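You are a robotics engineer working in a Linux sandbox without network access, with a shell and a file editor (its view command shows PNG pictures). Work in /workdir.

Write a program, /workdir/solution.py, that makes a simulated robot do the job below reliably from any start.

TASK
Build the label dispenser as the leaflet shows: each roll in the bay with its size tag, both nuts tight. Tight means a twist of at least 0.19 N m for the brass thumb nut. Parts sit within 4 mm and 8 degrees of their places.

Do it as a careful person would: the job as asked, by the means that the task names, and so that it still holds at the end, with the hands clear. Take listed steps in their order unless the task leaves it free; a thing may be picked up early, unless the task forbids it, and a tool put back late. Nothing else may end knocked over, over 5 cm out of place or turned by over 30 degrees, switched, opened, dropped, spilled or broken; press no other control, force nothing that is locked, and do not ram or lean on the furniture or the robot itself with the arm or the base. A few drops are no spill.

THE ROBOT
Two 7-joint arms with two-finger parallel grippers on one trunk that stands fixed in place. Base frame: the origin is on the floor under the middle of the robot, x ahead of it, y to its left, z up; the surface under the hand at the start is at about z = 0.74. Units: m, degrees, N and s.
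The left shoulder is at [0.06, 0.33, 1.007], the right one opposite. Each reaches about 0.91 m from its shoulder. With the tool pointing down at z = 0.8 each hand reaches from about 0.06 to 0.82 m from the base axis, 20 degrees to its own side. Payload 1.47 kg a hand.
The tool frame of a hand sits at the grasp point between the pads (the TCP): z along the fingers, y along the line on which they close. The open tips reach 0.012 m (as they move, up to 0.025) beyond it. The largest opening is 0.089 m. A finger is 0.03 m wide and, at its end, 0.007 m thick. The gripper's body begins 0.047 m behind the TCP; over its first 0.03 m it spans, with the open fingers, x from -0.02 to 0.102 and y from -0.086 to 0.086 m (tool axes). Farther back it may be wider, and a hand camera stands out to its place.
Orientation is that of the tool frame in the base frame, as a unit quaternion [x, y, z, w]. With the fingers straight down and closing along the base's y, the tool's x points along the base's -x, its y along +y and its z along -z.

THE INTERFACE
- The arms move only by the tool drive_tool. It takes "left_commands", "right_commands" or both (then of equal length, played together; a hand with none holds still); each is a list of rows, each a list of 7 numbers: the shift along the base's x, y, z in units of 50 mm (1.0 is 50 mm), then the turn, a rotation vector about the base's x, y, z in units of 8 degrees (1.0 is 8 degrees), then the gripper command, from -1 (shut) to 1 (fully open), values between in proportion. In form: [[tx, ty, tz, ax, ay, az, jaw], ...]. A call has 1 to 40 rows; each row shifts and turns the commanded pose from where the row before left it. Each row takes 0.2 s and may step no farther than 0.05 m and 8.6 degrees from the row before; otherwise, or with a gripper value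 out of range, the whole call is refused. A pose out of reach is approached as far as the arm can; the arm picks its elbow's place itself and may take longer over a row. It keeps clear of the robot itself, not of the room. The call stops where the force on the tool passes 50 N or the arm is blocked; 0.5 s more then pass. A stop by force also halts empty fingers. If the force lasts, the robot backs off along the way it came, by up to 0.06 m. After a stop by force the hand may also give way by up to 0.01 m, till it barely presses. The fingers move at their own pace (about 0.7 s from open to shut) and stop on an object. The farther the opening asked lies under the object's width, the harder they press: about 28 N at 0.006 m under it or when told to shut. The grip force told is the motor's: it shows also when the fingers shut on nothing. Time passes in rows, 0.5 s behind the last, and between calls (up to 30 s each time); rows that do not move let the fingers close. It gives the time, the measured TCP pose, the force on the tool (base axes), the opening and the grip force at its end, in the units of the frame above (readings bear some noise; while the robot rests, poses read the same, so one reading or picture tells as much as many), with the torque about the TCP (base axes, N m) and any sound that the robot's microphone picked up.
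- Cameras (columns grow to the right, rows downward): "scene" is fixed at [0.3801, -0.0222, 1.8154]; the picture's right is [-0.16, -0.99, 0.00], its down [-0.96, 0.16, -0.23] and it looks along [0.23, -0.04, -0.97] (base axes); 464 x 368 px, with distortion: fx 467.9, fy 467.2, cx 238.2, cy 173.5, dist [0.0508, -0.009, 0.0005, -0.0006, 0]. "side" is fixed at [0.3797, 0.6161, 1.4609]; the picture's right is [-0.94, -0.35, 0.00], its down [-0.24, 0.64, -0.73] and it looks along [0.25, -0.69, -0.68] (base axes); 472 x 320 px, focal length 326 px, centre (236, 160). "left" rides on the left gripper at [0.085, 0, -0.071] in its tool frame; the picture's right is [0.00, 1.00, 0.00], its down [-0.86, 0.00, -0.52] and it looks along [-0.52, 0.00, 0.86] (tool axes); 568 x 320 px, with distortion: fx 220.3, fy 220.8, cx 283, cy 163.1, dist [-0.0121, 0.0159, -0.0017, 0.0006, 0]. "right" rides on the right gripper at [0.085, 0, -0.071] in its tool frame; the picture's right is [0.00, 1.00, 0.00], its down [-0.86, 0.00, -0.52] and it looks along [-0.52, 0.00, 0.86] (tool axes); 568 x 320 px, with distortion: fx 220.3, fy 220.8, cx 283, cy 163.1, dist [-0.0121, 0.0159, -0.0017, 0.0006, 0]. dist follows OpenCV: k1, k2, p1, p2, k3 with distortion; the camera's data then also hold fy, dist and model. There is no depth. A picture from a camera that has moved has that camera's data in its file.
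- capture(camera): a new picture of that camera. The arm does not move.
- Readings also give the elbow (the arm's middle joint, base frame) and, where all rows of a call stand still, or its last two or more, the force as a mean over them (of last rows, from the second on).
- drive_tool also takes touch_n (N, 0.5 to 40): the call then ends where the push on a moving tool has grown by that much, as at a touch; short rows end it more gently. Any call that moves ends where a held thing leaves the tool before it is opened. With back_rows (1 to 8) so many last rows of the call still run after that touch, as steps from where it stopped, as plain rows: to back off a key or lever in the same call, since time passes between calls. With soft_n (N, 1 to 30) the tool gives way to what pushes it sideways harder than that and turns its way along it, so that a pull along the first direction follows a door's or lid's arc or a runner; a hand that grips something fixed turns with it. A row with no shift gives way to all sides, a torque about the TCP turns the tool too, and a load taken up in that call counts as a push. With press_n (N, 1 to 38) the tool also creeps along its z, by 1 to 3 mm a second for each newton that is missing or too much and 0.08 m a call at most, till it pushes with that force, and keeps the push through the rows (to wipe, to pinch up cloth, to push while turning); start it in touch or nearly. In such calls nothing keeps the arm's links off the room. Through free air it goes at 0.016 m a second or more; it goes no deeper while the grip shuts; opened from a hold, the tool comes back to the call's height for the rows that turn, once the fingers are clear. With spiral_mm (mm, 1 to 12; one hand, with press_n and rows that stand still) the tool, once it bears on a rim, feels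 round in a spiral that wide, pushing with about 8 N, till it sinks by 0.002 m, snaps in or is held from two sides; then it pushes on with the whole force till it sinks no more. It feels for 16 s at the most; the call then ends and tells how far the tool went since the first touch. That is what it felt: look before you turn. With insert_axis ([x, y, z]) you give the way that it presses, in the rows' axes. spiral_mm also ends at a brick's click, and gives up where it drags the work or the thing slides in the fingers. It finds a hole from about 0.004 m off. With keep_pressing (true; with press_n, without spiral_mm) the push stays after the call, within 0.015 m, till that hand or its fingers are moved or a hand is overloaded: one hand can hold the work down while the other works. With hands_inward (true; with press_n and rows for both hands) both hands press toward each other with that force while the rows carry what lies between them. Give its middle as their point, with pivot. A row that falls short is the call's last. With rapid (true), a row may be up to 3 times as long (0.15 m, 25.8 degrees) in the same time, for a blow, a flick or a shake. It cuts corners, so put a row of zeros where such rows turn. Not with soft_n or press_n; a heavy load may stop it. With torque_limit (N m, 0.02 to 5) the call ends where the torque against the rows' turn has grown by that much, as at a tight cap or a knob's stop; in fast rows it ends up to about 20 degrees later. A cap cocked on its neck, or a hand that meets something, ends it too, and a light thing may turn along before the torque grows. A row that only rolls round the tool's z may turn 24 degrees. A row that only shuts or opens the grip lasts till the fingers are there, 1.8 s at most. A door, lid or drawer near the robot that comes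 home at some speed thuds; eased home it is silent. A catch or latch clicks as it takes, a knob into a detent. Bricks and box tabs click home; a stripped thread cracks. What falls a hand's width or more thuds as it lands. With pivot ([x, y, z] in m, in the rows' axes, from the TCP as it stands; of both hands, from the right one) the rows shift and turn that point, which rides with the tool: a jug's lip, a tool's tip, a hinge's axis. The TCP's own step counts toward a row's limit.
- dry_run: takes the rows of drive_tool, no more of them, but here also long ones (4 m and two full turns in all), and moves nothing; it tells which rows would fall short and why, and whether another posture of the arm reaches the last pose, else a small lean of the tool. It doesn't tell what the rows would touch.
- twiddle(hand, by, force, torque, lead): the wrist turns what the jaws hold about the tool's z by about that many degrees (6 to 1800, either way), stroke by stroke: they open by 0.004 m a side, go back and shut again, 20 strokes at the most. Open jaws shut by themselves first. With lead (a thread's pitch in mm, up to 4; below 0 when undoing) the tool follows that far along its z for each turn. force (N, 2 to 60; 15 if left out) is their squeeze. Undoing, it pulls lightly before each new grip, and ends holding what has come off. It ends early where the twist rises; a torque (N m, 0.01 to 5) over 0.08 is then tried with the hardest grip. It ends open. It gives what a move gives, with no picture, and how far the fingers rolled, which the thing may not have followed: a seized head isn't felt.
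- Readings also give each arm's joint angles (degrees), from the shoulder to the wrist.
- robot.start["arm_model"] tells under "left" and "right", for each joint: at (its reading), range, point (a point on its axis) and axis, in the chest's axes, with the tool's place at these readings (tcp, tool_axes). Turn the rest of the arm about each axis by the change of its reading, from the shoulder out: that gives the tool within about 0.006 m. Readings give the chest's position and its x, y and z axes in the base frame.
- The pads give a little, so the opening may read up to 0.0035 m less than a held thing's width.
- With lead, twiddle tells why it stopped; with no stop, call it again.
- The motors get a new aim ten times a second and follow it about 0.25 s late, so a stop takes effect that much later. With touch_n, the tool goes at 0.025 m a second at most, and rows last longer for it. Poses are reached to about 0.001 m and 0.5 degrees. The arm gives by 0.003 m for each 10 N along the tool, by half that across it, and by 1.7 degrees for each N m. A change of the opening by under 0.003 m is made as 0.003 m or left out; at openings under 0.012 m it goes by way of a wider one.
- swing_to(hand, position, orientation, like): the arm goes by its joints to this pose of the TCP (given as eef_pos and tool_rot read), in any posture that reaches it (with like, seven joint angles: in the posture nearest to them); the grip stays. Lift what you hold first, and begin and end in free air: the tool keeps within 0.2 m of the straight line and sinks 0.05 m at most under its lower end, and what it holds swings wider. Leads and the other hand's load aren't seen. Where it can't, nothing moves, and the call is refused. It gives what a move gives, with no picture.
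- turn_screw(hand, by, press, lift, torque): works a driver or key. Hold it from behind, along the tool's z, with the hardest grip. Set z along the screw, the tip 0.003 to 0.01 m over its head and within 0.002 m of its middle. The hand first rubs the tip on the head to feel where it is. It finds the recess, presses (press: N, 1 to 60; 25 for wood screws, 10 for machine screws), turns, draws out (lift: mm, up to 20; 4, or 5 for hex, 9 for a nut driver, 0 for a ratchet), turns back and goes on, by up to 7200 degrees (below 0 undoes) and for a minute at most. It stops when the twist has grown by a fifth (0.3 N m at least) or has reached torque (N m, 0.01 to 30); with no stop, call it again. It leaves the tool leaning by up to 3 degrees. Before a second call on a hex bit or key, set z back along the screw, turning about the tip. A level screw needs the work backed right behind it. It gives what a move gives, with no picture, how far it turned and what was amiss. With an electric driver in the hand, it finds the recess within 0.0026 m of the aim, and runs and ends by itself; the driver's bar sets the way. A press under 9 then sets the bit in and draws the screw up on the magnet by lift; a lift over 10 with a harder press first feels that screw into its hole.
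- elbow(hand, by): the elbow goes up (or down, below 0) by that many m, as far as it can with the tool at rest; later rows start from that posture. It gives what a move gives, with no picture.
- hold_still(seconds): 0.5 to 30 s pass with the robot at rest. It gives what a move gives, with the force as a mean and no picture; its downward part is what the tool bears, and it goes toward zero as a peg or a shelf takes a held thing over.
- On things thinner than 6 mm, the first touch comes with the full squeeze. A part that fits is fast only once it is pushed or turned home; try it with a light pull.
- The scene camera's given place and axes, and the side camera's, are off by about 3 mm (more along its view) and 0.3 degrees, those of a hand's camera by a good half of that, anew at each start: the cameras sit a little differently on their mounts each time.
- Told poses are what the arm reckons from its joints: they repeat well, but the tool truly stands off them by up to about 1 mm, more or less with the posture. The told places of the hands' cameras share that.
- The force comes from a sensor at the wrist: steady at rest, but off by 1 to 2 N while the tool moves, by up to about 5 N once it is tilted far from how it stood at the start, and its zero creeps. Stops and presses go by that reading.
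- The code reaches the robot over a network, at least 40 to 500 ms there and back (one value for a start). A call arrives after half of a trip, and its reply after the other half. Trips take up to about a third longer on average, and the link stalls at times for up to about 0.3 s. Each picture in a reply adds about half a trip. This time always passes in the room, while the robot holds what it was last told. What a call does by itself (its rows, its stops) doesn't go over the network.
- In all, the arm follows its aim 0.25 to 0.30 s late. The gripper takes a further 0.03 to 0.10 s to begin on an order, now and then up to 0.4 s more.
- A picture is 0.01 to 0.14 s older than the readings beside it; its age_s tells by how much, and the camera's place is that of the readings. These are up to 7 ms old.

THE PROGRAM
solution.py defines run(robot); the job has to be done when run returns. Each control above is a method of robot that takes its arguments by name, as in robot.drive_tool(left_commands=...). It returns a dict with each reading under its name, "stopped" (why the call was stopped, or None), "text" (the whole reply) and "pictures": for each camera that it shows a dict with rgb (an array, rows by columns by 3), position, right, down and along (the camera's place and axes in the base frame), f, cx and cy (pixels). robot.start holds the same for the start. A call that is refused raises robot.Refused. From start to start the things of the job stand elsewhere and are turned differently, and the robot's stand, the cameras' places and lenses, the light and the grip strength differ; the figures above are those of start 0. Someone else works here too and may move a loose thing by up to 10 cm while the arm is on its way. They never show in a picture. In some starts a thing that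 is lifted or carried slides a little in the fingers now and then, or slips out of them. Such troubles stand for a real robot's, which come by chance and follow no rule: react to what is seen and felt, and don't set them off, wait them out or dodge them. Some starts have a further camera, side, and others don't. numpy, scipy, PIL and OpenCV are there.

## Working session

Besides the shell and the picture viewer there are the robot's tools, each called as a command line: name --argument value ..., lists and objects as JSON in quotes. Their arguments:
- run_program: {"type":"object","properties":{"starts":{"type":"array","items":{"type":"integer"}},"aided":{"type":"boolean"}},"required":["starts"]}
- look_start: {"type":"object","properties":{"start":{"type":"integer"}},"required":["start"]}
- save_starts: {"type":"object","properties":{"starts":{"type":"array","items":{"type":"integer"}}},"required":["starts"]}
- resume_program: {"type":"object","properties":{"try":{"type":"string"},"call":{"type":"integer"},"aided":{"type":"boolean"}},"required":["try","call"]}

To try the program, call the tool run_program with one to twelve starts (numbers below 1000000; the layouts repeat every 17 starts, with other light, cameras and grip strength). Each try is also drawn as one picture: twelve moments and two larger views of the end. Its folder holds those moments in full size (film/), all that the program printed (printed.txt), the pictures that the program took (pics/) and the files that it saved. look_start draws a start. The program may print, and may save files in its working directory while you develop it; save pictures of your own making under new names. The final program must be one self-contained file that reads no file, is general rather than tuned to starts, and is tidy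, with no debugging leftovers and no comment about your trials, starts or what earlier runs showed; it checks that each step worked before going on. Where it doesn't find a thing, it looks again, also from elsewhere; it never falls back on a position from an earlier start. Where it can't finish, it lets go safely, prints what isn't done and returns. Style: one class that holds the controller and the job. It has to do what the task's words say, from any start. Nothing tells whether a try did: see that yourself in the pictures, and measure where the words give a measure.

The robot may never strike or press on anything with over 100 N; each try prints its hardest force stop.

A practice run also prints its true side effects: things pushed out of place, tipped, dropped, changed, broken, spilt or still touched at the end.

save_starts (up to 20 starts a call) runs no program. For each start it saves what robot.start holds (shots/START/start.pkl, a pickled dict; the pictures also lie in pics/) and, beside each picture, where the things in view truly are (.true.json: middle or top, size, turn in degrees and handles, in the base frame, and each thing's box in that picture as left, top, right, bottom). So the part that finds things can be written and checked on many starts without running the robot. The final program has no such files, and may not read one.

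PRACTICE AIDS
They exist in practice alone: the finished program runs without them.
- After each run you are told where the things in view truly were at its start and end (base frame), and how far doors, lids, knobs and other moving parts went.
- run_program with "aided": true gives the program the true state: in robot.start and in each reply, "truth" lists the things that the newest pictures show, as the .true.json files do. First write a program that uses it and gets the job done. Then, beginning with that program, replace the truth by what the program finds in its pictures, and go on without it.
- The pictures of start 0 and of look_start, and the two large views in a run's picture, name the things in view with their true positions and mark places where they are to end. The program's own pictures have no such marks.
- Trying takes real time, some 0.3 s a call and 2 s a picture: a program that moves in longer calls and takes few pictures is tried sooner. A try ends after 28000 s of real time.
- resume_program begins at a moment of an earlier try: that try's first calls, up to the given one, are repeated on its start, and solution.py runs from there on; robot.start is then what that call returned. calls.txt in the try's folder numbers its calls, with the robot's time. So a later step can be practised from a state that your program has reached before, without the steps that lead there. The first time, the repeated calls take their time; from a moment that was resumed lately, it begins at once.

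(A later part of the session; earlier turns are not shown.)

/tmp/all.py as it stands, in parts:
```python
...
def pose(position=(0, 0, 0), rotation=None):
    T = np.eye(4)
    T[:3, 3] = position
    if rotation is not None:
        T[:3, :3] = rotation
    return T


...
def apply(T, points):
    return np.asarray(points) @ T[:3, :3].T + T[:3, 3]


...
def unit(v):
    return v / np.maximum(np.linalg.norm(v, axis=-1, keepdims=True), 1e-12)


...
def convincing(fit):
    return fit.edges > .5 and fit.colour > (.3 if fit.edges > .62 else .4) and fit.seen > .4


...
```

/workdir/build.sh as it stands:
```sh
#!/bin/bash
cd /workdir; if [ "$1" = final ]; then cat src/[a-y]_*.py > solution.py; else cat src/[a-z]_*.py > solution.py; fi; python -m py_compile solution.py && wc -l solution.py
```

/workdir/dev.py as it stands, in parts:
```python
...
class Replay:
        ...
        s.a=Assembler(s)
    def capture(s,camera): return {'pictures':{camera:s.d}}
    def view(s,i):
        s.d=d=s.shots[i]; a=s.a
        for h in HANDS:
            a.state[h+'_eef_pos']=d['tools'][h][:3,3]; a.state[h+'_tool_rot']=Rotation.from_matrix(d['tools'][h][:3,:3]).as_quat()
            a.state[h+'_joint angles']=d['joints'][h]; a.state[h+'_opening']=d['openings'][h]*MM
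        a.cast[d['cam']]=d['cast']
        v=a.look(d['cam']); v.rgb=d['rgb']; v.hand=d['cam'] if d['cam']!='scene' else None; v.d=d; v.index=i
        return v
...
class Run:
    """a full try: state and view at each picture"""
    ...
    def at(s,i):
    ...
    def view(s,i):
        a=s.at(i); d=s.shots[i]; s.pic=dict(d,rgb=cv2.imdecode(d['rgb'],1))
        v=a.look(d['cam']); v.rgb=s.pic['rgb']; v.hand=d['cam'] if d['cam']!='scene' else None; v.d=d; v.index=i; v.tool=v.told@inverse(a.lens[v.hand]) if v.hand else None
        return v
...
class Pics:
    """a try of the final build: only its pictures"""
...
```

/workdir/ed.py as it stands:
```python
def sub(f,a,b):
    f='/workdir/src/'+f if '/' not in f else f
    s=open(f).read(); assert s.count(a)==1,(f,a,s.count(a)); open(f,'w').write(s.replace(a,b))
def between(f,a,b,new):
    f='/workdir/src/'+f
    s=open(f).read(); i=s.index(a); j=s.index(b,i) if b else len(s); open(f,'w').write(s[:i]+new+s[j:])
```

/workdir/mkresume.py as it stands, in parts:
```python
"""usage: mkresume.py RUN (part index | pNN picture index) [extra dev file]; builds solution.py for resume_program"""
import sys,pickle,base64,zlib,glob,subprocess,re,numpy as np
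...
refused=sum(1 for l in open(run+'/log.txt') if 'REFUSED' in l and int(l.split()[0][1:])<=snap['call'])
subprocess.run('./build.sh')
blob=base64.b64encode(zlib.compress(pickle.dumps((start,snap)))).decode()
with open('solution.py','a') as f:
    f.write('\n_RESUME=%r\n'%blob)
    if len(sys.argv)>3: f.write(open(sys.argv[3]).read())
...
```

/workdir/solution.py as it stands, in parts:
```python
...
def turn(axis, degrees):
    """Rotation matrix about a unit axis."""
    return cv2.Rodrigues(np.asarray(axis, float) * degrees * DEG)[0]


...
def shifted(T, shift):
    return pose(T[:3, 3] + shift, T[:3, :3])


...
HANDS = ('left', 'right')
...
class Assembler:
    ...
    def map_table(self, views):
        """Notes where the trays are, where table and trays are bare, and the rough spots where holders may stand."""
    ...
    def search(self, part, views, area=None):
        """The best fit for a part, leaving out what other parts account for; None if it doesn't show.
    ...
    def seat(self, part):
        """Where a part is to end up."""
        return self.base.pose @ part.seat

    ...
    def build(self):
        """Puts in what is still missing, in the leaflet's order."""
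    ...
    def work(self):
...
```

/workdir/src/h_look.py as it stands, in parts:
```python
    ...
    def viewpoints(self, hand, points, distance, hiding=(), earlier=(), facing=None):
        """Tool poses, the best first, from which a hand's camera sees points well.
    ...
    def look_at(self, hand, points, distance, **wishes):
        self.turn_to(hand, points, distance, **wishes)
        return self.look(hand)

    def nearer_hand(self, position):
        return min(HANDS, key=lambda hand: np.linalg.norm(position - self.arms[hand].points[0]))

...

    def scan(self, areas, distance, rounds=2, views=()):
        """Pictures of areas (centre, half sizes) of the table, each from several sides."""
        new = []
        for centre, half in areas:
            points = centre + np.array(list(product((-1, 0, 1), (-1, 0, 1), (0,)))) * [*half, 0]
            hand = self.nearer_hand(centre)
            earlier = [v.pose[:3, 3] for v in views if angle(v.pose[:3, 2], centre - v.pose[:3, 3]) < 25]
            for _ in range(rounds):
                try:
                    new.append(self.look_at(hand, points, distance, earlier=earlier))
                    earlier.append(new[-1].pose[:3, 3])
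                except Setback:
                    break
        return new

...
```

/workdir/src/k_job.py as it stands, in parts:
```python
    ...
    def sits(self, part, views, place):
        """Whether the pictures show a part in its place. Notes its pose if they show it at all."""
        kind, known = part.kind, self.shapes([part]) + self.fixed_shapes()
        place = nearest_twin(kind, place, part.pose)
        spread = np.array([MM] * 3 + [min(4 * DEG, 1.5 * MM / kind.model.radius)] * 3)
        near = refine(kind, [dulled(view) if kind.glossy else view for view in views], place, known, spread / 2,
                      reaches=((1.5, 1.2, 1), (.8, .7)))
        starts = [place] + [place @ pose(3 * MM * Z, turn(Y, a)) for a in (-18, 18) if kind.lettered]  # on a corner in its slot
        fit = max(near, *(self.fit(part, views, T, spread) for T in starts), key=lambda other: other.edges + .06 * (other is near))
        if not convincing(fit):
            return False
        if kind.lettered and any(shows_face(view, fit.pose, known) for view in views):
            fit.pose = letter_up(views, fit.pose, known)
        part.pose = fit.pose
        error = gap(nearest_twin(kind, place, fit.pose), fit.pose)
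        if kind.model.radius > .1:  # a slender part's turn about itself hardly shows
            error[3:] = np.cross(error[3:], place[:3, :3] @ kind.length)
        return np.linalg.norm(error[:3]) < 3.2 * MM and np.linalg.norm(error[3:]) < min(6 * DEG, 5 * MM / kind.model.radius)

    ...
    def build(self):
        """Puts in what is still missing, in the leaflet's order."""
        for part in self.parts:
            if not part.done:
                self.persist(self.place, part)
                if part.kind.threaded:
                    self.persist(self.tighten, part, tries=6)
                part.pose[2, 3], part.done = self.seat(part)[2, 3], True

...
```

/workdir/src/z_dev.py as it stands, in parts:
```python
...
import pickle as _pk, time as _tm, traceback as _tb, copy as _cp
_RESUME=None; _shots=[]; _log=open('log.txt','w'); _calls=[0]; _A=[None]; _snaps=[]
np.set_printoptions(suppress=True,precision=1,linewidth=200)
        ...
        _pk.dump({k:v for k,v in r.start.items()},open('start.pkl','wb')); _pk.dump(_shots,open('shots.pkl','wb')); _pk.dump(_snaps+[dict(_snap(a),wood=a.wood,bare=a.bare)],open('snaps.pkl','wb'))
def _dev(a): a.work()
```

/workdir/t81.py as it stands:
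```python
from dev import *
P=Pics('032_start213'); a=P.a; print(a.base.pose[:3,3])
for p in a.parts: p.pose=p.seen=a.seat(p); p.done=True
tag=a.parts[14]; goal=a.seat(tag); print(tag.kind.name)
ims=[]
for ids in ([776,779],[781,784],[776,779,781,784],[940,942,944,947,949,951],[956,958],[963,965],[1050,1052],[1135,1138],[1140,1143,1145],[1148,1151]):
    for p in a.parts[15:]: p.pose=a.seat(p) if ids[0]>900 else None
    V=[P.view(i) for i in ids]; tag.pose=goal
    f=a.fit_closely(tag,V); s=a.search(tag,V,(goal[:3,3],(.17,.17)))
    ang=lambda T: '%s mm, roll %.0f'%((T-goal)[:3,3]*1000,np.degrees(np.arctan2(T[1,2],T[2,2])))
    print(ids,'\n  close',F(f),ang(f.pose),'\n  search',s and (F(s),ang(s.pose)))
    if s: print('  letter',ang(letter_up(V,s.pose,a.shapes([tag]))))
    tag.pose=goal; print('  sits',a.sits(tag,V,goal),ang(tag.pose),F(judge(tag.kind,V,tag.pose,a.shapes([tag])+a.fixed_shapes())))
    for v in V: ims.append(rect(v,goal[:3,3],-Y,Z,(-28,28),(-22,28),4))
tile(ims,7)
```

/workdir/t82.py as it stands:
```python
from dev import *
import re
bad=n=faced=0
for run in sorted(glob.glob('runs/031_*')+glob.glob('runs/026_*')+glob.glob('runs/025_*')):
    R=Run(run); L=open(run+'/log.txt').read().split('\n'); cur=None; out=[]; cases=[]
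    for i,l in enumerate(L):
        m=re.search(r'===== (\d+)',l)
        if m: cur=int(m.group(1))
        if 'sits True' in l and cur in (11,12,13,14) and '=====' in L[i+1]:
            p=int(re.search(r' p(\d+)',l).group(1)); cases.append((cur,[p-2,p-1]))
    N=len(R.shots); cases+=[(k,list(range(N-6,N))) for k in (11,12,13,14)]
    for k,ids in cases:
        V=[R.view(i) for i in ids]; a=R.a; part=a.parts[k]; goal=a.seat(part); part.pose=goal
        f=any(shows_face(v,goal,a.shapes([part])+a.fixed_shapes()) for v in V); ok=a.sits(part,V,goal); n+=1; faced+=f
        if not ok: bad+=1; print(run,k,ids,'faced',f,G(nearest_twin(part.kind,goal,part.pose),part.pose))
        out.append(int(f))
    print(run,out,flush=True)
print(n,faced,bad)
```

View /workdir/v/a.png

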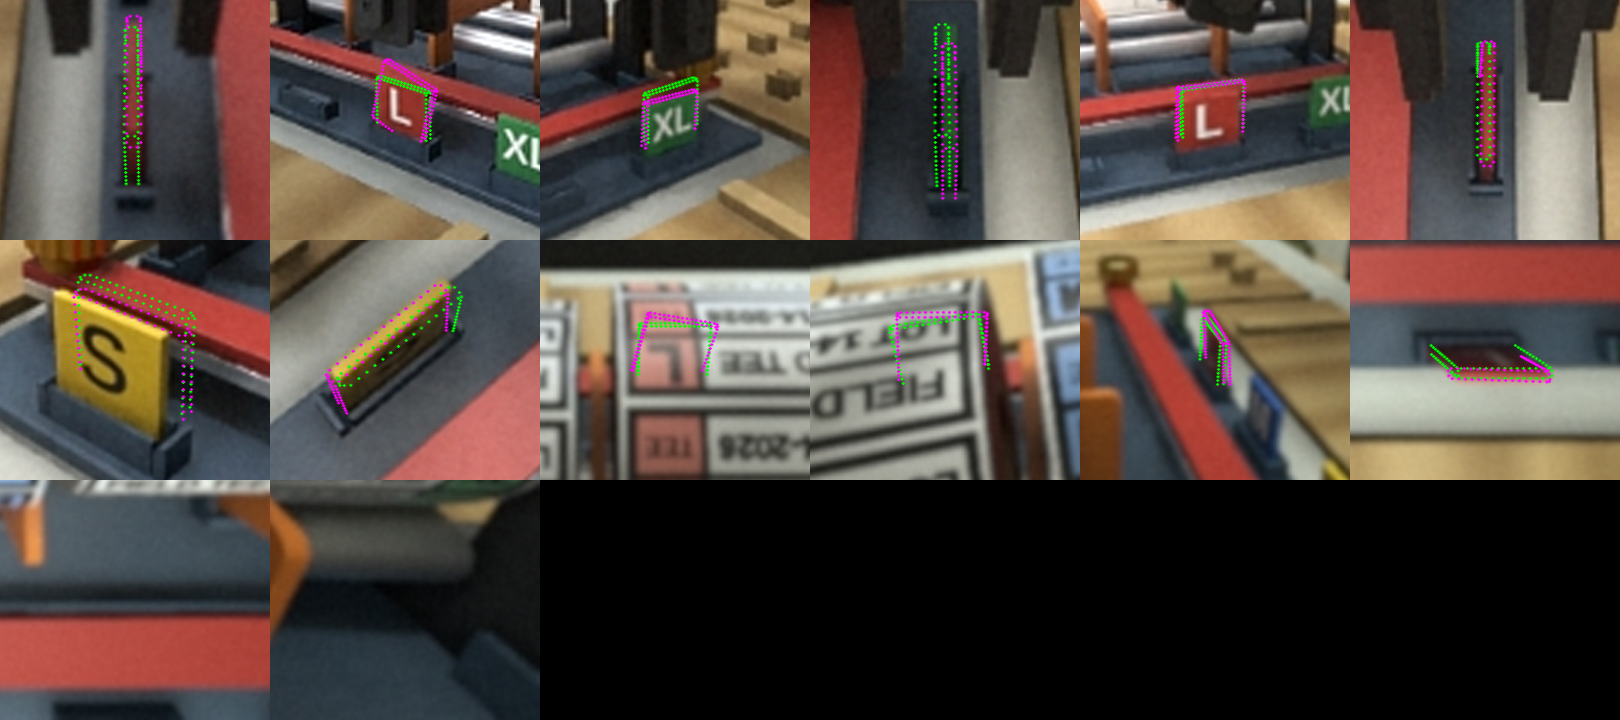

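```bash
cd /workdir && export OMP_NUM_THREADS=1 OPENBLAS_NUM_THREADS=1 && python - <<'E'
from ed import *
between('k_job.py','''        starts = [place] +''','''        if not convincing(fit):''','''        fits = [self.fit(part, views, T, spread) for T in (place, part.pose)[:1 + kind.lettered]]
        fit = max(near, *fits, key=lambda other: other.edges + .06 * (other is near))
''')
sub('h_look.py','''    def scan(self, areas, distance, rounds=2, views=()):
        """Pictures of areas (centre, half sizes) of the table, each from several sides."""''','''    def scan(self, areas, distance, rounds=2, views=(), facing=None):
        """Pictures of areas (centre, half sizes) of the table, each from several sides."""''')
sub('h_look.py','''new.append(self.look_at(hand, points, distance, earlier=earlier))''','''new.append(self.look_at(hand, points, distance, earlier=earlier, facing=facing))''')
sub('k_job.py','''        for part in self.parts:
            if part.kind.name.endswith(('tag', 'roll')):''','''        tags = [(apply(self.base.pose, [-.086, y, .03]), (.005, .05)) for y in (-.067, .067)]
        views += self.scan(tags, .16, 1, facing=self.base.pose[:3, 0])
        for part in self.parts:
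            if part.kind.name.endswith(('tag', 'roll')):''')
E
python t82.py | grep -v "^runs/[0-9_a-z]* \[" ; sed -i 's/tag.pose=goal; print(.  sits/tag.pose=s.pose if s else goal; print('"'"'  sits/' t81.py; python t81.py | grep -E "^\[|sits"; cat > t84.py <<'E'
from dev import *
for run in ('031_start204','031_start205','031_start206','031_start207','026_start176','026_start185','026_start178'):
    R=Run(run); a=R.at(len(R.shots)-1); out=[]
    for y in (-.067,.067):
        c=apply(a.base.pose,[-.086,y,.03]); pts=c+np.array(list(product((-1,0,1),(-1,0,1),(0,))))*[.005,.05,0]
        hand=a.nearer_hand(c); T=a.viewpoints(hand,pts,.16,facing=a.base.pose[:3,0])[0]; eye=(T@a.lens[hand])[:3,3]
        out.append((hand,((eye-c)*1000).round(),[round(abs(unit(eye-c-[0,d,0])[0]),2) for d in (-.033,.033)]))
    print(run,a.base.pose[:2,3],out)
E
python t84.py
```

```text
runs/026_start178 11 [192, 193] faced True [-1.83  2.36 -4.34] mm [ 2.9   1.16 -0.62] deg
runs/026_start178 12 [214, 215] faced True [-0.73  1.34  1.54] mm [-88.65  -0.36  -1.38] deg
192 140 2
[ 0.65 -0.1   0.74]
[776, 779] 
  sits True [0.06 0.26 0.24] mm, roll 1 e0.82 c0.95 s0.9
[781, 784] 
  sits False [0. 0. 0.] mm, roll -0 e0.00 c0.50 s0.0
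[776, 779, 781, 784] 
  sits True [0.06 0.26 0.24] mm, roll 1 e0.82 c0.95 s0.9
[940, 942, 944, 947, 949, 951] 
  sits False [ 0.38 -1.25  3.62] mm, roll 20 e0.77 c0.80 s2.9
[956, 958] 
  sits False [ 0.06 -0.62  3.99] mm, roll -72 e0.95 c0.83 s1.2
[963, 965] 
  sits False [ 0.25 -0.46  2.35] mm, roll 16 e0.75 c0.71 s1.2
[1050, 1052] 
  sits False [-0.83 -1.22  3.39] mm, roll 17 e0.82 c0.79 s1.2
[1135, 1138] 
  sits False [-0.04 -2.9   3.57] mm, roll 21 e0.74 c0.81 s1.1
[1140, 1143, 1145] 
  sits False [ 1.48 -2.85  3.21] mm, roll -71 e0.55 c0.80 s1.9
[1148, 1151] 
  sits False [ 0.17 -2.38  2.67] mm, roll -70 e0.78 c0.69 s0.9
031_start204 [ 0.65 -0.1 ] [('right', array([-148.,    0.,   61.]), [np.float64(0.91), np.float64(0.91)]), ('right', array([-148.,    0.,   61.]), [np.float64(0.91), np.float64(0.91)])]
031_start205 [ 0.6  -0.15] [('right', array([-148.,    0.,   61.]), [np.float64(0.91), np.float64(0.91)]), ('right', array([-148.,    0.,   61.]), [np.float64(0.91), np.float64(0.91)])]
031_start206 [ 0.65 -0.05] [('right', array([-148.,    0.,   61.]), [np.float64(0.91), np.float64(0.91)]), ('left', array([-148.,    0.,   61.]), [np.float64(0.91), np.float64(0.91)])]
031_start207 [ 0.5  -0.05] [('right', array([-148.,    0.,   61.]), [np.float64(0.91), np.float64(0.91)]), ('left', array([-148.,    0.,   61.]), [np.float64(0.91), np.float64(0.91)])]
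026_start176 [ 0.55 -0.  ] [('right', array([-148.,    0.,   61.]), [np.float64(0.91), np.float64(0.91)]), ('left', array([-148.,    0.,   61.]), [np.float64(0.91), np.float64(0.91)])]
026_start185 [ 0.5 -0.1] [('right', array([-148.,   -0.,   61.]), [np.float64(0.91), np.float64(0.91)]), ('right', array([-148.,   -0.,   61.]), [np.float64(0.91), np.float64(0.91)])]
026_start178 [ 0.55 -0.1 ] [('right', array([-148.,   -0.,   61.]), [np.float64(0.91), np.float64(0.91)]), ('right', array([-148.,   -0.,   61.]), [np.float64(0.91), np.float64(0.91)])]
```

```bash
cd /workdir && export OMP_NUM_THREADS=1 OPENBLAS_NUM_THREADS=1 && cat mkresume.py; cat > t85.py <<'E'
from dev import *
import base64,zlib,os
P=Pics('032_start213'); a=P.a
ids=[i for i in sorted(P.files) if i and 'scene' not in P.files[i]][:16]; V=[P.view(i) for i in ids]
rolls={'S roll':(.62,.25,.78),'M roll':(.725,.14,.786),'L roll':(.62,.14,.784),'XL roll':(.725,.25,.782)}
for p in a.parts:
    if p.kind.name in rolls: p.pose=a.search(p,V).pose; print(p.kind.name,p.pose[:3,3])
a.map_table(V)
for k,p in enumerate(a.parts[:15]): p.pose=a.seat(p); p.done=k<14
a.parts[14].pose=shifted(a.parts[14].pose,.001*Z)
n=dict(base=a.base.pose,table=a.table,mount=a.mount,drift=a.drift,cast=a.cast,jaw=dict(left=89,right=89),wood=a.wood,bare=a.bare,parts=[(p.pose,None,p.done) for p in a.parts],held=dict(left=None,right=None),call=712)
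st=dict(P.start); st['pictures']={h:{k:v for k,v in st['pictures'][h].items() if k!='rgb'} for h in HANDS}
blob=base64.b64encode(zlib.compress(pickle.dumps((st,n))))
os.system('./build.sh'); s=open('solution.py').read().replace('_RESUME=None','_RESUME=%r'%blob)
s+='''
def _dev(a):
    a.parts[14].seen=pose([.535,.163,.764],turn(Z,90))
    a.work()
'''
open('solution.py','w').write(s)
E
python t85.py
```

```text
"""usage: mkresume.py RUN (part index | pNN picture index) [extra dev file]; builds solution.py for resume_program"""
import sys,pickle,base64,zlib,glob,subprocess,re,numpy as np
run=glob.glob('runs/%s*'%sys.argv[1])[0]; w=sys.argv[2]
start=pickle.load(open(run+'/start.pkl','rb')); snaps=pickle.load(open(run+'/snaps.pkl','rb'))
for p in start['pictures'].values(): p['rgb']=None
if w[0]=='p':
    d=pickle.load(open(run+'/shots.pkl','rb'))[int(w[1:])]; snap=dict(snaps[-1],**d['snap']); snap['call']=d['snap']['call']
else:
    snap=[s for s in snaps if [x[2] for x in s['parts']].count(True)==int(w)][0]
refused=sum(1 for l in open(run+'/log.txt') if 'REFUSED' in l and int(l.split()[0][1:])<=snap['call'])
subprocess.run('./build.sh')
blob=base64.b64encode(zlib.compress(pickle.dumps((start,snap)))).decode()
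with open('solution.py','a') as f:
    f.write('\n_RESUME=%r\n'%blob)
    if len(sys.argv)>3: f.write(open(sys.argv[3]).read())
print(run,'call',snap['call']-refused)
2362 solution.py
XL roll [0.72 0.25 0.78]
L roll [0.62 0.14 0.78]
M roll [0.72 0.14 0.79]
S roll [0.62 0.25 0.78]
```

resume_program --try "032_start213" --call 710

```text
start 213: the program ran to its end; ended at 3574 s after 1047 calls; force stops 2, the hardest at 58 N; side effects: ld tag m on the floor; picture: runs/034_start213/film.png
truly, at the start (base frame, m): dispenser base middle [0.65, -0.1, 0.762], turned -90.0 degrees; notched cheek middle [0.535, -0.3, 0.775], turned -90.0 degrees; notched cheek middle [0.535, -0.345, 0.775], turned -90.0 degrees; roll divider middle [0.685, -0.3, 0.775], turned -90.0 degrees; roll divider middle [0.685, -0.345, 0.775], turned -90.0 degrees; roll divider middle [0.685, -0.39, 0.775], turned -90.0 degrees; bed roller middle [0.61, -0.445, 0.764], turned 0.0 degrees; bed roller middle [0.61, -0.495, 0.764], turned 0.0 degrees; small size roll middle [0.62, 0.25, 0.78], turned -90.0 degrees; small size tag middle [0.535, 0.163, 0.764], turned -90.0 degrees; medium size roll middle [0.725, 0.14, 0.786], turned -90.0 degrees; medium size tag middle [0.535, 0.291, 0.764], turned -90.0 degrees; large size roll middle [0.62, 0.14, 0.784], turned -90.0 degrees; large size tag middle [0.535, 0.099, 0.764], turned -90.0 degrees; extra large size roll middle [0.725, 0.25, 0.782], turned -90.0 degrees; extra large size tag middle [0.535, 0.227, 0.764], turned -90.0 degrees
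truly, at the end (base frame, m): dispenser base middle [0.65, -0.1, 0.762], turned -90.0 degrees; notched cheek middle [0.683, -0.234, 0.775], turned -90.0 degrees; notched cheek middle [0.683, 0.035, 0.775], turned -90.0 degrees; roll divider middle [0.683, -0.033, 0.775], turned -90.0 degrees; roll divider middle [0.683, -0.1, 0.775], turned -90.0 degrees; roll divider middle [0.683, -0.167, 0.775], turned -90.0 degrees; bed roller middle [0.708, -0.1, 0.77], turned 90.0 degrees; bed roller middle [0.658, -0.1, 0.77], turned 90.0 degrees; small size roll middle [0.683, 0.0, 0.801], turned -90.0 degrees; small size tag middle [0.564, 0.001, 0.764], turned -91.0 degrees; medium size roll middle [0.722, 0.2, 0.786], turned 0.0 degrees; medium size tag middle [0.317, -0.013, 0.001], turned 92.0 degrees; large size roll middle [0.683, -0.132, 0.806], turned -90.0 degrees; large size tag middle [0.564, -0.132, 0.764], turned -90.0 degrees; extra large size roll middle [0.683, -0.201, 0.803], turned -90.0 degrees; extra large size tag middle [0.564, -0.199, 0.764], turned -90.0 degrees
Setback: stopped (left hand): the held thing left the tool; the commanded pose is now the measured one.
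Setback: the fingers miss the M tag.
Setback: stopped (right hand): the held thing left the tool; the commanded pose is now the measured one.
Setback: the fingers miss the M tag.
Setback: stopped in row 3 (right hand): the force on the tool changed by as much as was asked; the commanded pose now lies on the row's line, as far along as the tool got.
Setback: the fingers miss the M tag.
Setback: the M tag is nowhere to be seen.
Setback: the fingers miss the M tag.
Setback: the fingers miss the M tag.
Setback: the fingers miss the M tag.
Setback: no hand can get at the M tag.
Setback: the fingers miss the M tag.
Not done: M tag, M roll.
```

```bash
cd /workdir && cut -c1-190 runs/034_start213/log.txt | grep -v weight | head -120
```

```text
c713  p0   t1610 cpu   4 ===== 14 S tag
c718  p2   t1618 cpu   5   locate S tag e0.90 c0.91 s0.9 [563.7   0.  763.4] axis [ 0.2  0.1 10. ] moved 2.3
c718  p2   t1618 cpu   6   search S tag 2 e0.90 c0.91 s0.9 [563.6  -0.1 763.4] [-0.2  0.2 10. ]
c725  p4   t1629 cpu   7   locate S tag e0.94 c0.84 s0.8 [563.2   0.5 763.9] axis [ 0.5 -0.1 10. ] moved 2.0
c725  p4   t1629 cpu   8   search S tag 2 e0.94 c0.84 s0.8 [563.2   0.5 763.9] [ 0.1  0.5 10. ]
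c725  p4   t1629 cpu   9   sits True e0.96 c0.73 s0.8 [-0.3  0.3 -0.2] mm [ 0.6  2.  -0.4] deg
c725  p4   t1629 cpu   9 ===== 15 XL roll
c731  p6   t1641 cpu   9   locate XL roll e0.86 c0.50 s1.4 [724.7 249.8 782.2] axis [  0.  -10.   -0.1] moved 1.6
c731  p6   t1641 cpu  12   plan XL roll left 2.8 w68 o80 back0 tilt 29/33 at [-8.  0.  5.]
c736  p7   t1653 cpu  12   sight e0.89 c0.91 s0.4 [ 0.4  0.  -0.3] mm [-0.  0. -0.] deg
c742  p7   t1669 cpu  12   clasped w67.7 off -0.3 {'yielding': np.False_} [-0.1  0.   0.3] mm [0. 0. 0.] deg [0.0, -1.1, 1.4] [0.23, -0.06, 0.07]
c753  p9   t1688 cpu  13   hold 3.1 e0.90 c0.97 s1.2 [ 0.6 -0.6 -0.9] mm [-2.2 -0.  -0.7] deg
c756  p11  t1691 cpu  13   hold 0.3 e0.91 c0.97 s1.2 [-0.1  0.2 -0. ] mm [ 0.  0. -0.] deg
c761  p11  t1700 cpu  13    short 1.6 F [-0.6 -1.1  1.6]
c765  p13  t1704 cpu  14   sits True e0.90 c0.95 s1.1 [ 0.2 -0.2 -0.3] mm [ 0.2 -0.  -0.1] deg
c765  p13  t1704 cpu  14 ===== 16 L roll
c771  p15  t1714 cpu  14   locate L roll e0.79 c0.94 s1.5 [619.7 139.6 785.3] axis [  0. -10.  -0.] moved 1.2
c771  p15  t1714 cpu  15   plan L roll right 0.9 w72 o84 back0 tilt 15/14 at [-9.  0. -2.]
c777  p16  t1725 cpu  15   sight e0.79 c0.91 s0.7 [-0.  -0.6 -1. ] mm [ 0.   0.  -0.2] deg
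c783  p16  t1738 cpu  15   clasped w71.6 off -0.7 {'yielding': np.False_} [0.4 0.1 0.4] mm [-0.1 -0.3  0. ] deg [-0.5, 0.3, 2.3] [-0.03, -0.18, -0.02]
c792  p18  t1756 cpu  16   hold 1.2 e0.85 c0.84 s1.4 [ 0.1  0.8 -0.7] mm [-0.  -0.   0.1] deg
c803  p20  t1771 cpu  17   sits True e0.80 c0.94 s1.2 [ 0.3  0.2 -1. ] mm [ 1. -0.  0.] deg
c803  p20  t1771 cpu  17 ===== 17 M roll
c809  p22  t1779 cpu  17   locate M roll e0.78 c0.50 s1.4 [724.8 139.  786.5] axis [ -0.1 -10.    0.1] moved 1.6
c809  p22  t1779 cpu  17   plan M roll left 1.3 w76 o88 back0 tilt 0/14 at [9. 0. 0.]
c813  p23  t1786 cpu  18   sight e0.63 c0.88 s0.8 [-0.2 -0.  -0.1] mm [ 0.  -0.  -0.1] deg
c819  p23  t1801 cpu  18   clasped w75.6 off 0.2 {'yielding': np.False_} [0.  0.  0.1] mm [0. 0. 0.] deg [0.4, -0.2, 0.5] [-0.01, 0.01, 0.05]
c831  p25  t1823 cpu  19   hold 1.2 e0.79 c0.68 s1.2 [-0.1  1.  -0.4] mm [-0.   0.   0.1] deg
c841  p27  t1837 cpu  19   sits True e0.89 c0.74 s0.8 [-0.4 -0.1 -0.2] mm [-0.7  0.  -0.1] deg
c841  p27  t1837 cpu  19 ===== 18 S roll
c847  p29  t1845 cpu  20   locate S roll e0.79 c0.89 s1.5 [619.6 249.1 780.3] axis [  0.1 -10.    0.2] moved 1.8
c847  p29  t1845 cpu  20   plan S roll left 0.9 w64 o76 back0 tilt 15/14 at [-9.  0.  2.]
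c851  p30  t1852 cpu  20   sight e0.81 c0.50 s0.7 [-0.   0.5 -0.2] mm [ 0.   0.  -0.6] deg
c855  p30  t1862 cpu  20   clasped w63.7 off -0.5 {'yielding': np.False_} [0.1 0.  0.2] mm [0. 0. 0.] deg [0.2, -0.7, 1.0] [0.08, -0.05, 0.08]
c863  p32  t1879 cpu  21   hold 0.3 e0.84 c0.61 s1.3 [-0.1  0.2 -0.2] mm [ 0. -0. -0.] deg
c873  p34  t1893 cpu  21   sits False e0.91 c0.10 s0.6 [-0.4 -0.3 -0.8] mm [ 0. -0. -0.] deg
c881  p36  t1906 cpu  22   locate S roll e0.84 c0.50 s1.0 [682.8  -0.8 802.3] axis [ -0.  -10.    0.1] moved 1.4
c881  p36  t1906 cpu  24   search S roll 2 e0.84 c0.50 s1.0 [682.8  -0.8 802.3] [ 0.5 10.   0.1]
c881  p36  t1906 cpu  25   sits True e0.83 c0.50 s1.0 [-0.2 -0.7  0.1] mm [-0.  0. -0.] deg
c900  p44  t1936 cpu  26   sits True e0.77 c0.96 s3.3 [-0.3  0.6  0.7] mm [0.7 1.8 1. ] deg
c900  p44  t1936 cpu  27   sits True e0.70 c0.96 s4.2 [-0.2  0.6  0.2] mm [0.7 0.5 0.1] deg
c900  p44  t1936 cpu  28   sits False e0.50 c0.33 s3.9 [0. 0. 0.] mm [0. 0. 0.] deg
c900  p44  t1936 cpu  29   sits True e0.77 c0.87 s3.8 [0.2 0.3 0.6] mm [ 0.4 -0.9 -0. ] deg
c900  p44  t1936 cpu  29   sits True e0.77 c0.68 s3.3 [-0.3 -0.2 -0.4] mm [ 0.4 -0.  -0.2] deg
c900  p44  t1936 cpu  30   sits True e0.81 c0.94 s3.1 [-0.8  0.5 -0.3] mm [ 0.1 -0.   0.1] deg
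c900  p44  t1936 cpu  30   sits False e0.69 c0.25 s3.0 [-0.4 -0.1  0. ] mm [-0.7  0.  -0.1] deg
c900  p44  t1936 cpu  31   sits True e0.83 c0.75 s2.5 [-0.2 -0.7 -0.6] mm [-1.   0.  -0.5] deg
c900  p44  t1936 cpu  31 ===== 13 M tag
c907  p46  t1953 cpu  31   locate M tag e0.60 c0.33 s0.8 [559.3 -66.5 763.6] axis [ 1.4 -0.3  9.9] moved 7.7
c907  p46  t1953 cpu  33   search M tag 2 e0.54 c0.43 s1.5 [ 565.  -127.2  807.4] [ 8.2  5.5 -1.4]
c915  p49  t1969 cpu  36   search M tag 5 e0.79 c0.50 s0.7 [627.   47.7 742.6] [-0.1 -7.5 -6.7]
c925  p51  t1992 cpu  37   locate M tag e0.86 c0.50 s0.2 [631.   41.5 735.8] axis [-0.2 -7.8 -6.2] moved 11.6
c925  p51  t1992 cpu  39   search M tag 2 e0.52 c0.83 s1.1 [714.7  42.  768.4] [ 1.3  5.  -8.5]
c929  p53  t2001 cpu  39   locate M tag e0.37 c0.24 s1.0 [721.6  36.4 769.2] axis [-4.   4.7  7.8] moved 9.6
c929  p53  t2001 cpu  41   search M tag 2 e0.52 c0.50 s0.4 [648.4 -13.2 807.6] [ 2.6  4.  -8.8]
c954  p65  t2041 cpu  47   search M tag 12 e0.88 c0.95 s3.6 [504.1 290.7 749.8] [ 0.1 10.   0. ]
c960  p67  t2054 cpu  47   locate M tag e0.86 c0.96 s1.5 [504.4 290.9 749.7] axis [10.  -0.2 -0.1] moved 1.1
c960  p67  t2054 cpu  48   search M tag 2 e0.86 c0.97 s1.5 [504.2 290.9 749.7] [ -0.2 -10.    0.1]
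c960  p67  t2054 cpu  53   plan M tag left 4.5 w30 o42 back0 tilt 14/0 at [  0.  -3. -19.] PASS w3 at [0. 0. 4.] [340.   0. 890.]
c965  p68  t2067 cpu  54   sight e0.89 c0.95 s0.6 [-0.2 -0.   0.1] mm [-0.  -0.   0.1] deg
c971  p68  t2080 cpu  54   clasped w29.9 off 1.4 {'yielding': np.False_} [0.1 0.2 0. ] mm [0. 0. 0.] deg [0.0, -0.4, 0.5] [0.07, -0.06, 0.09]
c974  p68  t2084 cpu  54      stop swing_to left stopped (left hand): the held thing left the tool; the commanded pose  z166.8 F [-0.8 -1.4  1.2] T [0.21, -0.11, 0.14] w0.0
c974  p68  t2086 cpu  54   SETBACK <run_path>.Setback: stopped (left hand): the held thing left the tool; the commanded pose is now the measured one | e0.89 c0.95 s0.6
c975  p68  t2087 cpu  54 ===== 13 M tag
c981  p70  t2095 cpu  54   locate M tag e0.24 c0.26 s1.5 [431.2 114.2 764.4] axis [-6.9 -5.8  4.3] moved 6.6
c981  p70  t2095 cpu  55   search M tag 2 e0.91 c0.98 s1.5 [414.1 105.  741.5] [  0.1 -10.    0.1]
c986  p72  t2104 cpu  56   locate M tag e0.89 c0.98 s1.5 [413.8 104.8 742. ] axis [-10.    0.5  -0. ] moved 1.0
c986  p72  t2104 cpu  56   search M tag 2 e0.87 c0.98 s1.5 [414.  104.7 742. ] [-0.1 10.   0. ]
c986  p72  t2104 cpu  62   plan M tag right 5.3 w30 o42 back0 tilt 15/0 at [  0.  -3. -19.] PASS w3 at [0. 0. 4.] [340.   0. 890.]
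c994  p73  t2126 cpu  62   sight e0.91 c0.94 s0.6 [ 0. -0. -0.] mm [-0.  0. -0.] deg
c1001 p73  t2140 cpu  63   SETBACK <run_path>.Setback: the fingers miss the M tag | e0.91 c0.94 s0.6
c1015 p77  t2159 cpu  64   base [0. 0. 0.] mm [0. 0. 0.] deg e0.61 c0.88 s1.0
c1015 p77  t2159 cpu  64 ===== 13 M tag
c1021 p79  t2172 cpu  65   locate M tag e0.93 c0.98 s1.5 [414.  105.2 741.7] axis [-10.    0.6   0.1] moved 1.2
c1021 p79  t2172 cpu  70   plan M tag right 7.3 w30 o42 back0 tilt 14/0 at [  0.   3. -19.] PASS w3 at [0. 0. 4.] [340.   0. 890.]
c1028 p80  t2192 cpu  70   sight e0.93 c0.95 s0.8 [-0.  -0.2  0. ] mm [-0.   0.   0.1] deg
c1033 p80  t2203 cpu  70    short 2.3 F [-1.5 -0.4  1.3]
c1035 p80  t2205 cpu  70   clasped w29.5 off -0.3 {'yielding': np.False_} [0.  0.  0.1] mm [-0.1  0.   0.5] deg [-1.1, -0.2, 0.9] [0.06, -0.14, 0.03]
c1038 p80  t2209 cpu  70      stop swing_to right stopped (right hand): the held thing left the tool; the commanded pose z171.0 F [-1.9 -1.3 -0.2] T [0.12, -0.26, 0.0] w0.0
c1038 p80  t2211 cpu  70   SETBACK <run_path>.Setback: stopped (right hand): the held thing left the tool; the commanded pose is now the measured one | e0.93 c0.95 s0.8
c1051 p84  t2229 cpu  72   base [0. 0. 0.] mm [0. 0. 0.] deg e0.62 c0.92 s1.0
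c1051 p84  t2229 cpu  72 ===== 13 M tag
c1057 p86  t2241 cpu  73   locate M tag e0.30 c0.01 s1.5 [374.6  81.9 769.6] axis [-9.6  1.4  2.6] moved 9.9
c1057 p86  t2241 cpu  74   search M tag 2 None None None
c1066 p89  t2256 cpu  78   search M tag 5 e0.52 c0.46 s2.3 [422.4 -24.9 807.9] [ 1.2 -0.   9.9]
c1070 p91  t2265 cpu  78   locate M tag e0.46 c0.02 s1.5 [428.  -17.4 808.6] axis [-0.1  0.  10. ] moved 15.6
c1070 p91  t2265 cpu  80   search M tag 2 e0.62 c0.69 s0.6 [556.  -62.8 764.9] [-1.3  6.8  7.2]
c1074 p93  t2271 cpu  80   locate M tag e0.57 c0.22 s1.4 [550.2 -57.5 767.8] axis [6.3 1.1 7.7] moved 11.3
c1074 p93  t2271 cpu  82   search M tag 2 e0.72 c0.54 s0.8 [575.3 -70.6 757.8] [-0.1  3.2  9.5]
c1074 p93  t2271 cpu  83   plan M tag right 2.9 w30 o42 back0 tilt 15/0 at [  0. -19.  -1.]
c1078 p94  t2283 cpu  84   sight e0.45 c0.33 s0.4 [-0.6 -1.1  0.1] mm [-2.1  2.4 -1. ] deg
c1083 p94  t2295 cpu  84   SETBACK <run_path>.Setback: the fingers miss the M tag | e0.45 c0.33 s0.4
c1095 p98  t2315 cpu  86   base [0. 0. 0.] mm [0. 0. 0.] deg e0.70 c0.89 s1.0
c1095 p98  t2315 cpu  86 ===== 13 M tag
c1102 p100 t2328 cpu  86   locate M tag e0.42 c0.11 s0.8 [575.5 -69.9 756.8] axis [ 3.9 -0.   9.2] moved 3.8
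c1102 p100 t2328 cpu  88   search M tag 2 None None None
c1110 p103 t2345 cpu  92   search M tag 5 e0.59 c0.59 s1.1 [715.6 -24.  820.6] [ 5.2 -4.6 -7.2]
c1115 p105 t2356 cpu  92   locate M tag e0.39 c0.05 s0.8 [715.5 -24.3 820.1] axis [ 4.6  4.8 -7.5] moved 2.2
c1115 p105 t2356 cpu  93   search M tag 2 e0.81 c0.76 s0.5 [598.  -53.2 792. ] [-0.3 -5.9 -8.1]
c1124 p108 t2371 cpu 100   search M tag 9 e0.57 c0.57 s3.0 [565.3 -66.6 755.1] [ 1.1 -6.3  7.7]
c1133 p110 t2392 cpu 100   locate M tag e0.50 c0.29 s0.9 [556.6 -69.5 759.9] axis [5.4 2.3 8.1] moved 13.4
c1133 p110 t2392 cpu 102   search M tag 2 e0.77 c0.50 s0.5 [ 570.2 -168.9  746.3] [ 0.  10.  -0.1]
c1160 p122 t2437 cpu 109   search M tag 12 e0.64 c0.48 s3.1 [555.2 -65.4 748.4] [-0.3 -5.8  8.1]
c1167 p124 t2454 cpu 110   locate M tag e0.74 c0.58 s0.5 [558.2 -66.7 745.5] axis [ 5.2 -0.   8.5] moved 6.7
c1167 p124 t2454 cpu 111   search M tag 2 e0.80 c0.50 s0.6 [561.2 -66.6 759.4] [0.  3.7 9.3]
c1167 p124 t2454 cpu 114   plan M roll left 1.2 w76 o88 back0 tilt 15/0 at [9. 0. 0.] ASIDE [722. 200. 786.]
c1173 p126 t2467 cpu 114   locate M roll e0.86 c0.50 s0.7 [682.6 -67.3 809.4] axis [ -0.1 -10.   -0.2] moved 1.8
c1173 p126 t2467 cpu 117   search M roll 2 e0.85 c0.50 s0.7 [682.6 -67.9 809.5] [-2.4  9.7 -0. ]
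c1178 p127 t2479 cpu 118   sight e0.88 c0.56 s0.5 [-0.2 -0.2  0. ] mm [ 0.  -0.  -0.1] deg
c1184 p127 t2492 cpu 118   clasped w75.6 off -0.2 {'yielding': np.False_} [0.1 0.  0.2] mm [0. 0. 0.] deg [0.2, -0.3, 0.4] [0.0, -0.01, 0.07]
c1188 p127 t2506 cpu 118    short 13.3 F [0.5 0.1 0.8]
c1195 p129 t2516 cpu 118   locate M tag e0.89 c0.56 s0.6 [560.5 -65.1 744.4] axis [ 4.3 -0.   9. ] moved 6.4
c1195 p129 t2516 cpu 120   plan NONE
c1195 p129 t2516 cpu 120   drag right [567.4 -66.6 783. ] [-15.   0.   0.] [-16.   0.   0.]
c1201 p129 t2529 cpu 120    short 4.8 F [-1.  -0.1  0.8]
c1208 p131 t2544 cpu 121   locate M tag e0.86 c0.23 s0.6 [550.8 -64.3 744. ] axis [ 4.4 -0.1  9. ] moved 5.7
c1208 p131 t2544 cpu 122   search M tag 2 e0.61 c0.90 s0.4 [ 497.3 -184.7  825.4] [-8.7  0.1 -4.9]
c1215 p133 t2555 cpu 123   locate M tag e0.39 c0.05 s1.5 [ 495.2 -190.   830.7] axis [ 2.6 -2.4  9.4] moved 12.5
c1215 p133 t2555 cpu 124   search M tag 2 e0.82 c0.46 s1.0 [ 603.6 -206.7  825.4] [0.9 4.  9.1]
c1219 p135 t2563 cpu 125   locate M tag e0.44 c0.32 s1.4 [ 604.4 -206.9  824.4] axis [ 0.  10.   0.2] moved 4.5
```

```bash
cd /workdir && ls && ls src && ls -d *start213* tries/*213* 2>/dev/null; cat t85.py
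```

```text
__pycache__
build.sh
col.pkl
dd
dev.py
dropdata.py
e1.py
ed.py
fit1.pkl
fit2.pkl
geo.py
lib0.py
mkresume.py
o1
o2
pfit.py
pics
runs
sheet.py
shots
sol_019.py
sol_final1.py
sol_final2.py
solution.py
src
src_bak020
src_bak024
src_bak026
src_bak030
src_bak032
start0
t1.py
t10.py
t11.py
t12.py
t13.py
t14.py
t2.py
t20.py
t21.py
t22.py
t23.py
t23f.py
t24.py
t25.py
t26.py
t27.py
t28.py
t29.py
t3.py
t30.py
t31.py
t32.py
t33.py
t34.py
t35.py
t36.py
t37.py
t38.py
t39.py
t4.py
t40.py
t41.py
t42.py
t43.py
t44.py
t45.py
t46.py
t47.py
t48.py
t49.py
t5.py
t50.py
t51.py
t52.py
t53.py
t54.py
t55.py
t56.py
t57.py
t58.py
t59.py
t6.py
t60.py
t61.py
t62.py
t63.py
t64.py
t65.py
t66.py
t67.py
t68.py
t69.py
t7.py
t70.py
t71.py
t72.py
t73.py
t74.py
t75.py
t76.py
t77.py
t78.py
t79.py
t8.py
t80.py
t81.py
t82.py
t83.py
t84.py
t85.py
t9.py
up.py
v
x_drop.py
x_off.py
x_probe.py
x_touch.py
a_geom.py
b_arm.py
c_vision.py
d_parts.py
e_search.py
f_ground.py
g_motion.py
h_look.py
i_plan.py
j_act.py
k_job.py
x_job.py
z_dev.py
from dev import *
import base64,zlib,os
P=Pics('032_start213'); a=P.a
ids=[i for i in sorted(P.files) if i and 'scene' not in P.files[i]][:16]; V=[P.view(i) for i in ids]
rolls={'S roll':(.62,.25,.78),'M roll':(.725,.14,.786),'L roll':(.62,.14,.784),'XL roll':(.725,.25,.782)}
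for p in a.parts:
    if p.kind.name in rolls: p.pose=a.search(p,V).pose; print(p.kind.name,p.pose[:3,3])
a.map_table(V)
for k,p in enumerate(a.parts[:15]): p.pose=a.seat(p); p.done=k<14
a.parts[14].pose=shifted(a.parts[14].pose,.001*Z)
n=dict(base=a.base.pose,table=a.table,mount=a.mount,drift=a.drift,cast=a.cast,jaw=dict(left=89,right=89),wood=a.wood,bare=a.bare,parts=[(p.pose,None,p.done) for p in a.parts],held=dict(left=None,right=None),call=712)
st=dict(P.start); st['pictures']={h:{k:v for k,v in st['pictures'][h].items() if k!='rgb'} for h in HANDS}
blob=base64.b64encode(zlib.compress(pickle.dumps((st,n))))
os.system('./build.sh'); s=open('solution.py').read().replace('_RESUME=None','_RESUME=%r'%blob)
s+='''
def _dev(a):
    a.parts[14].seen=pose([.535,.163,.764],turn(Z,90))
    a.work()
'''
open('solution.py','w').write(s)
```

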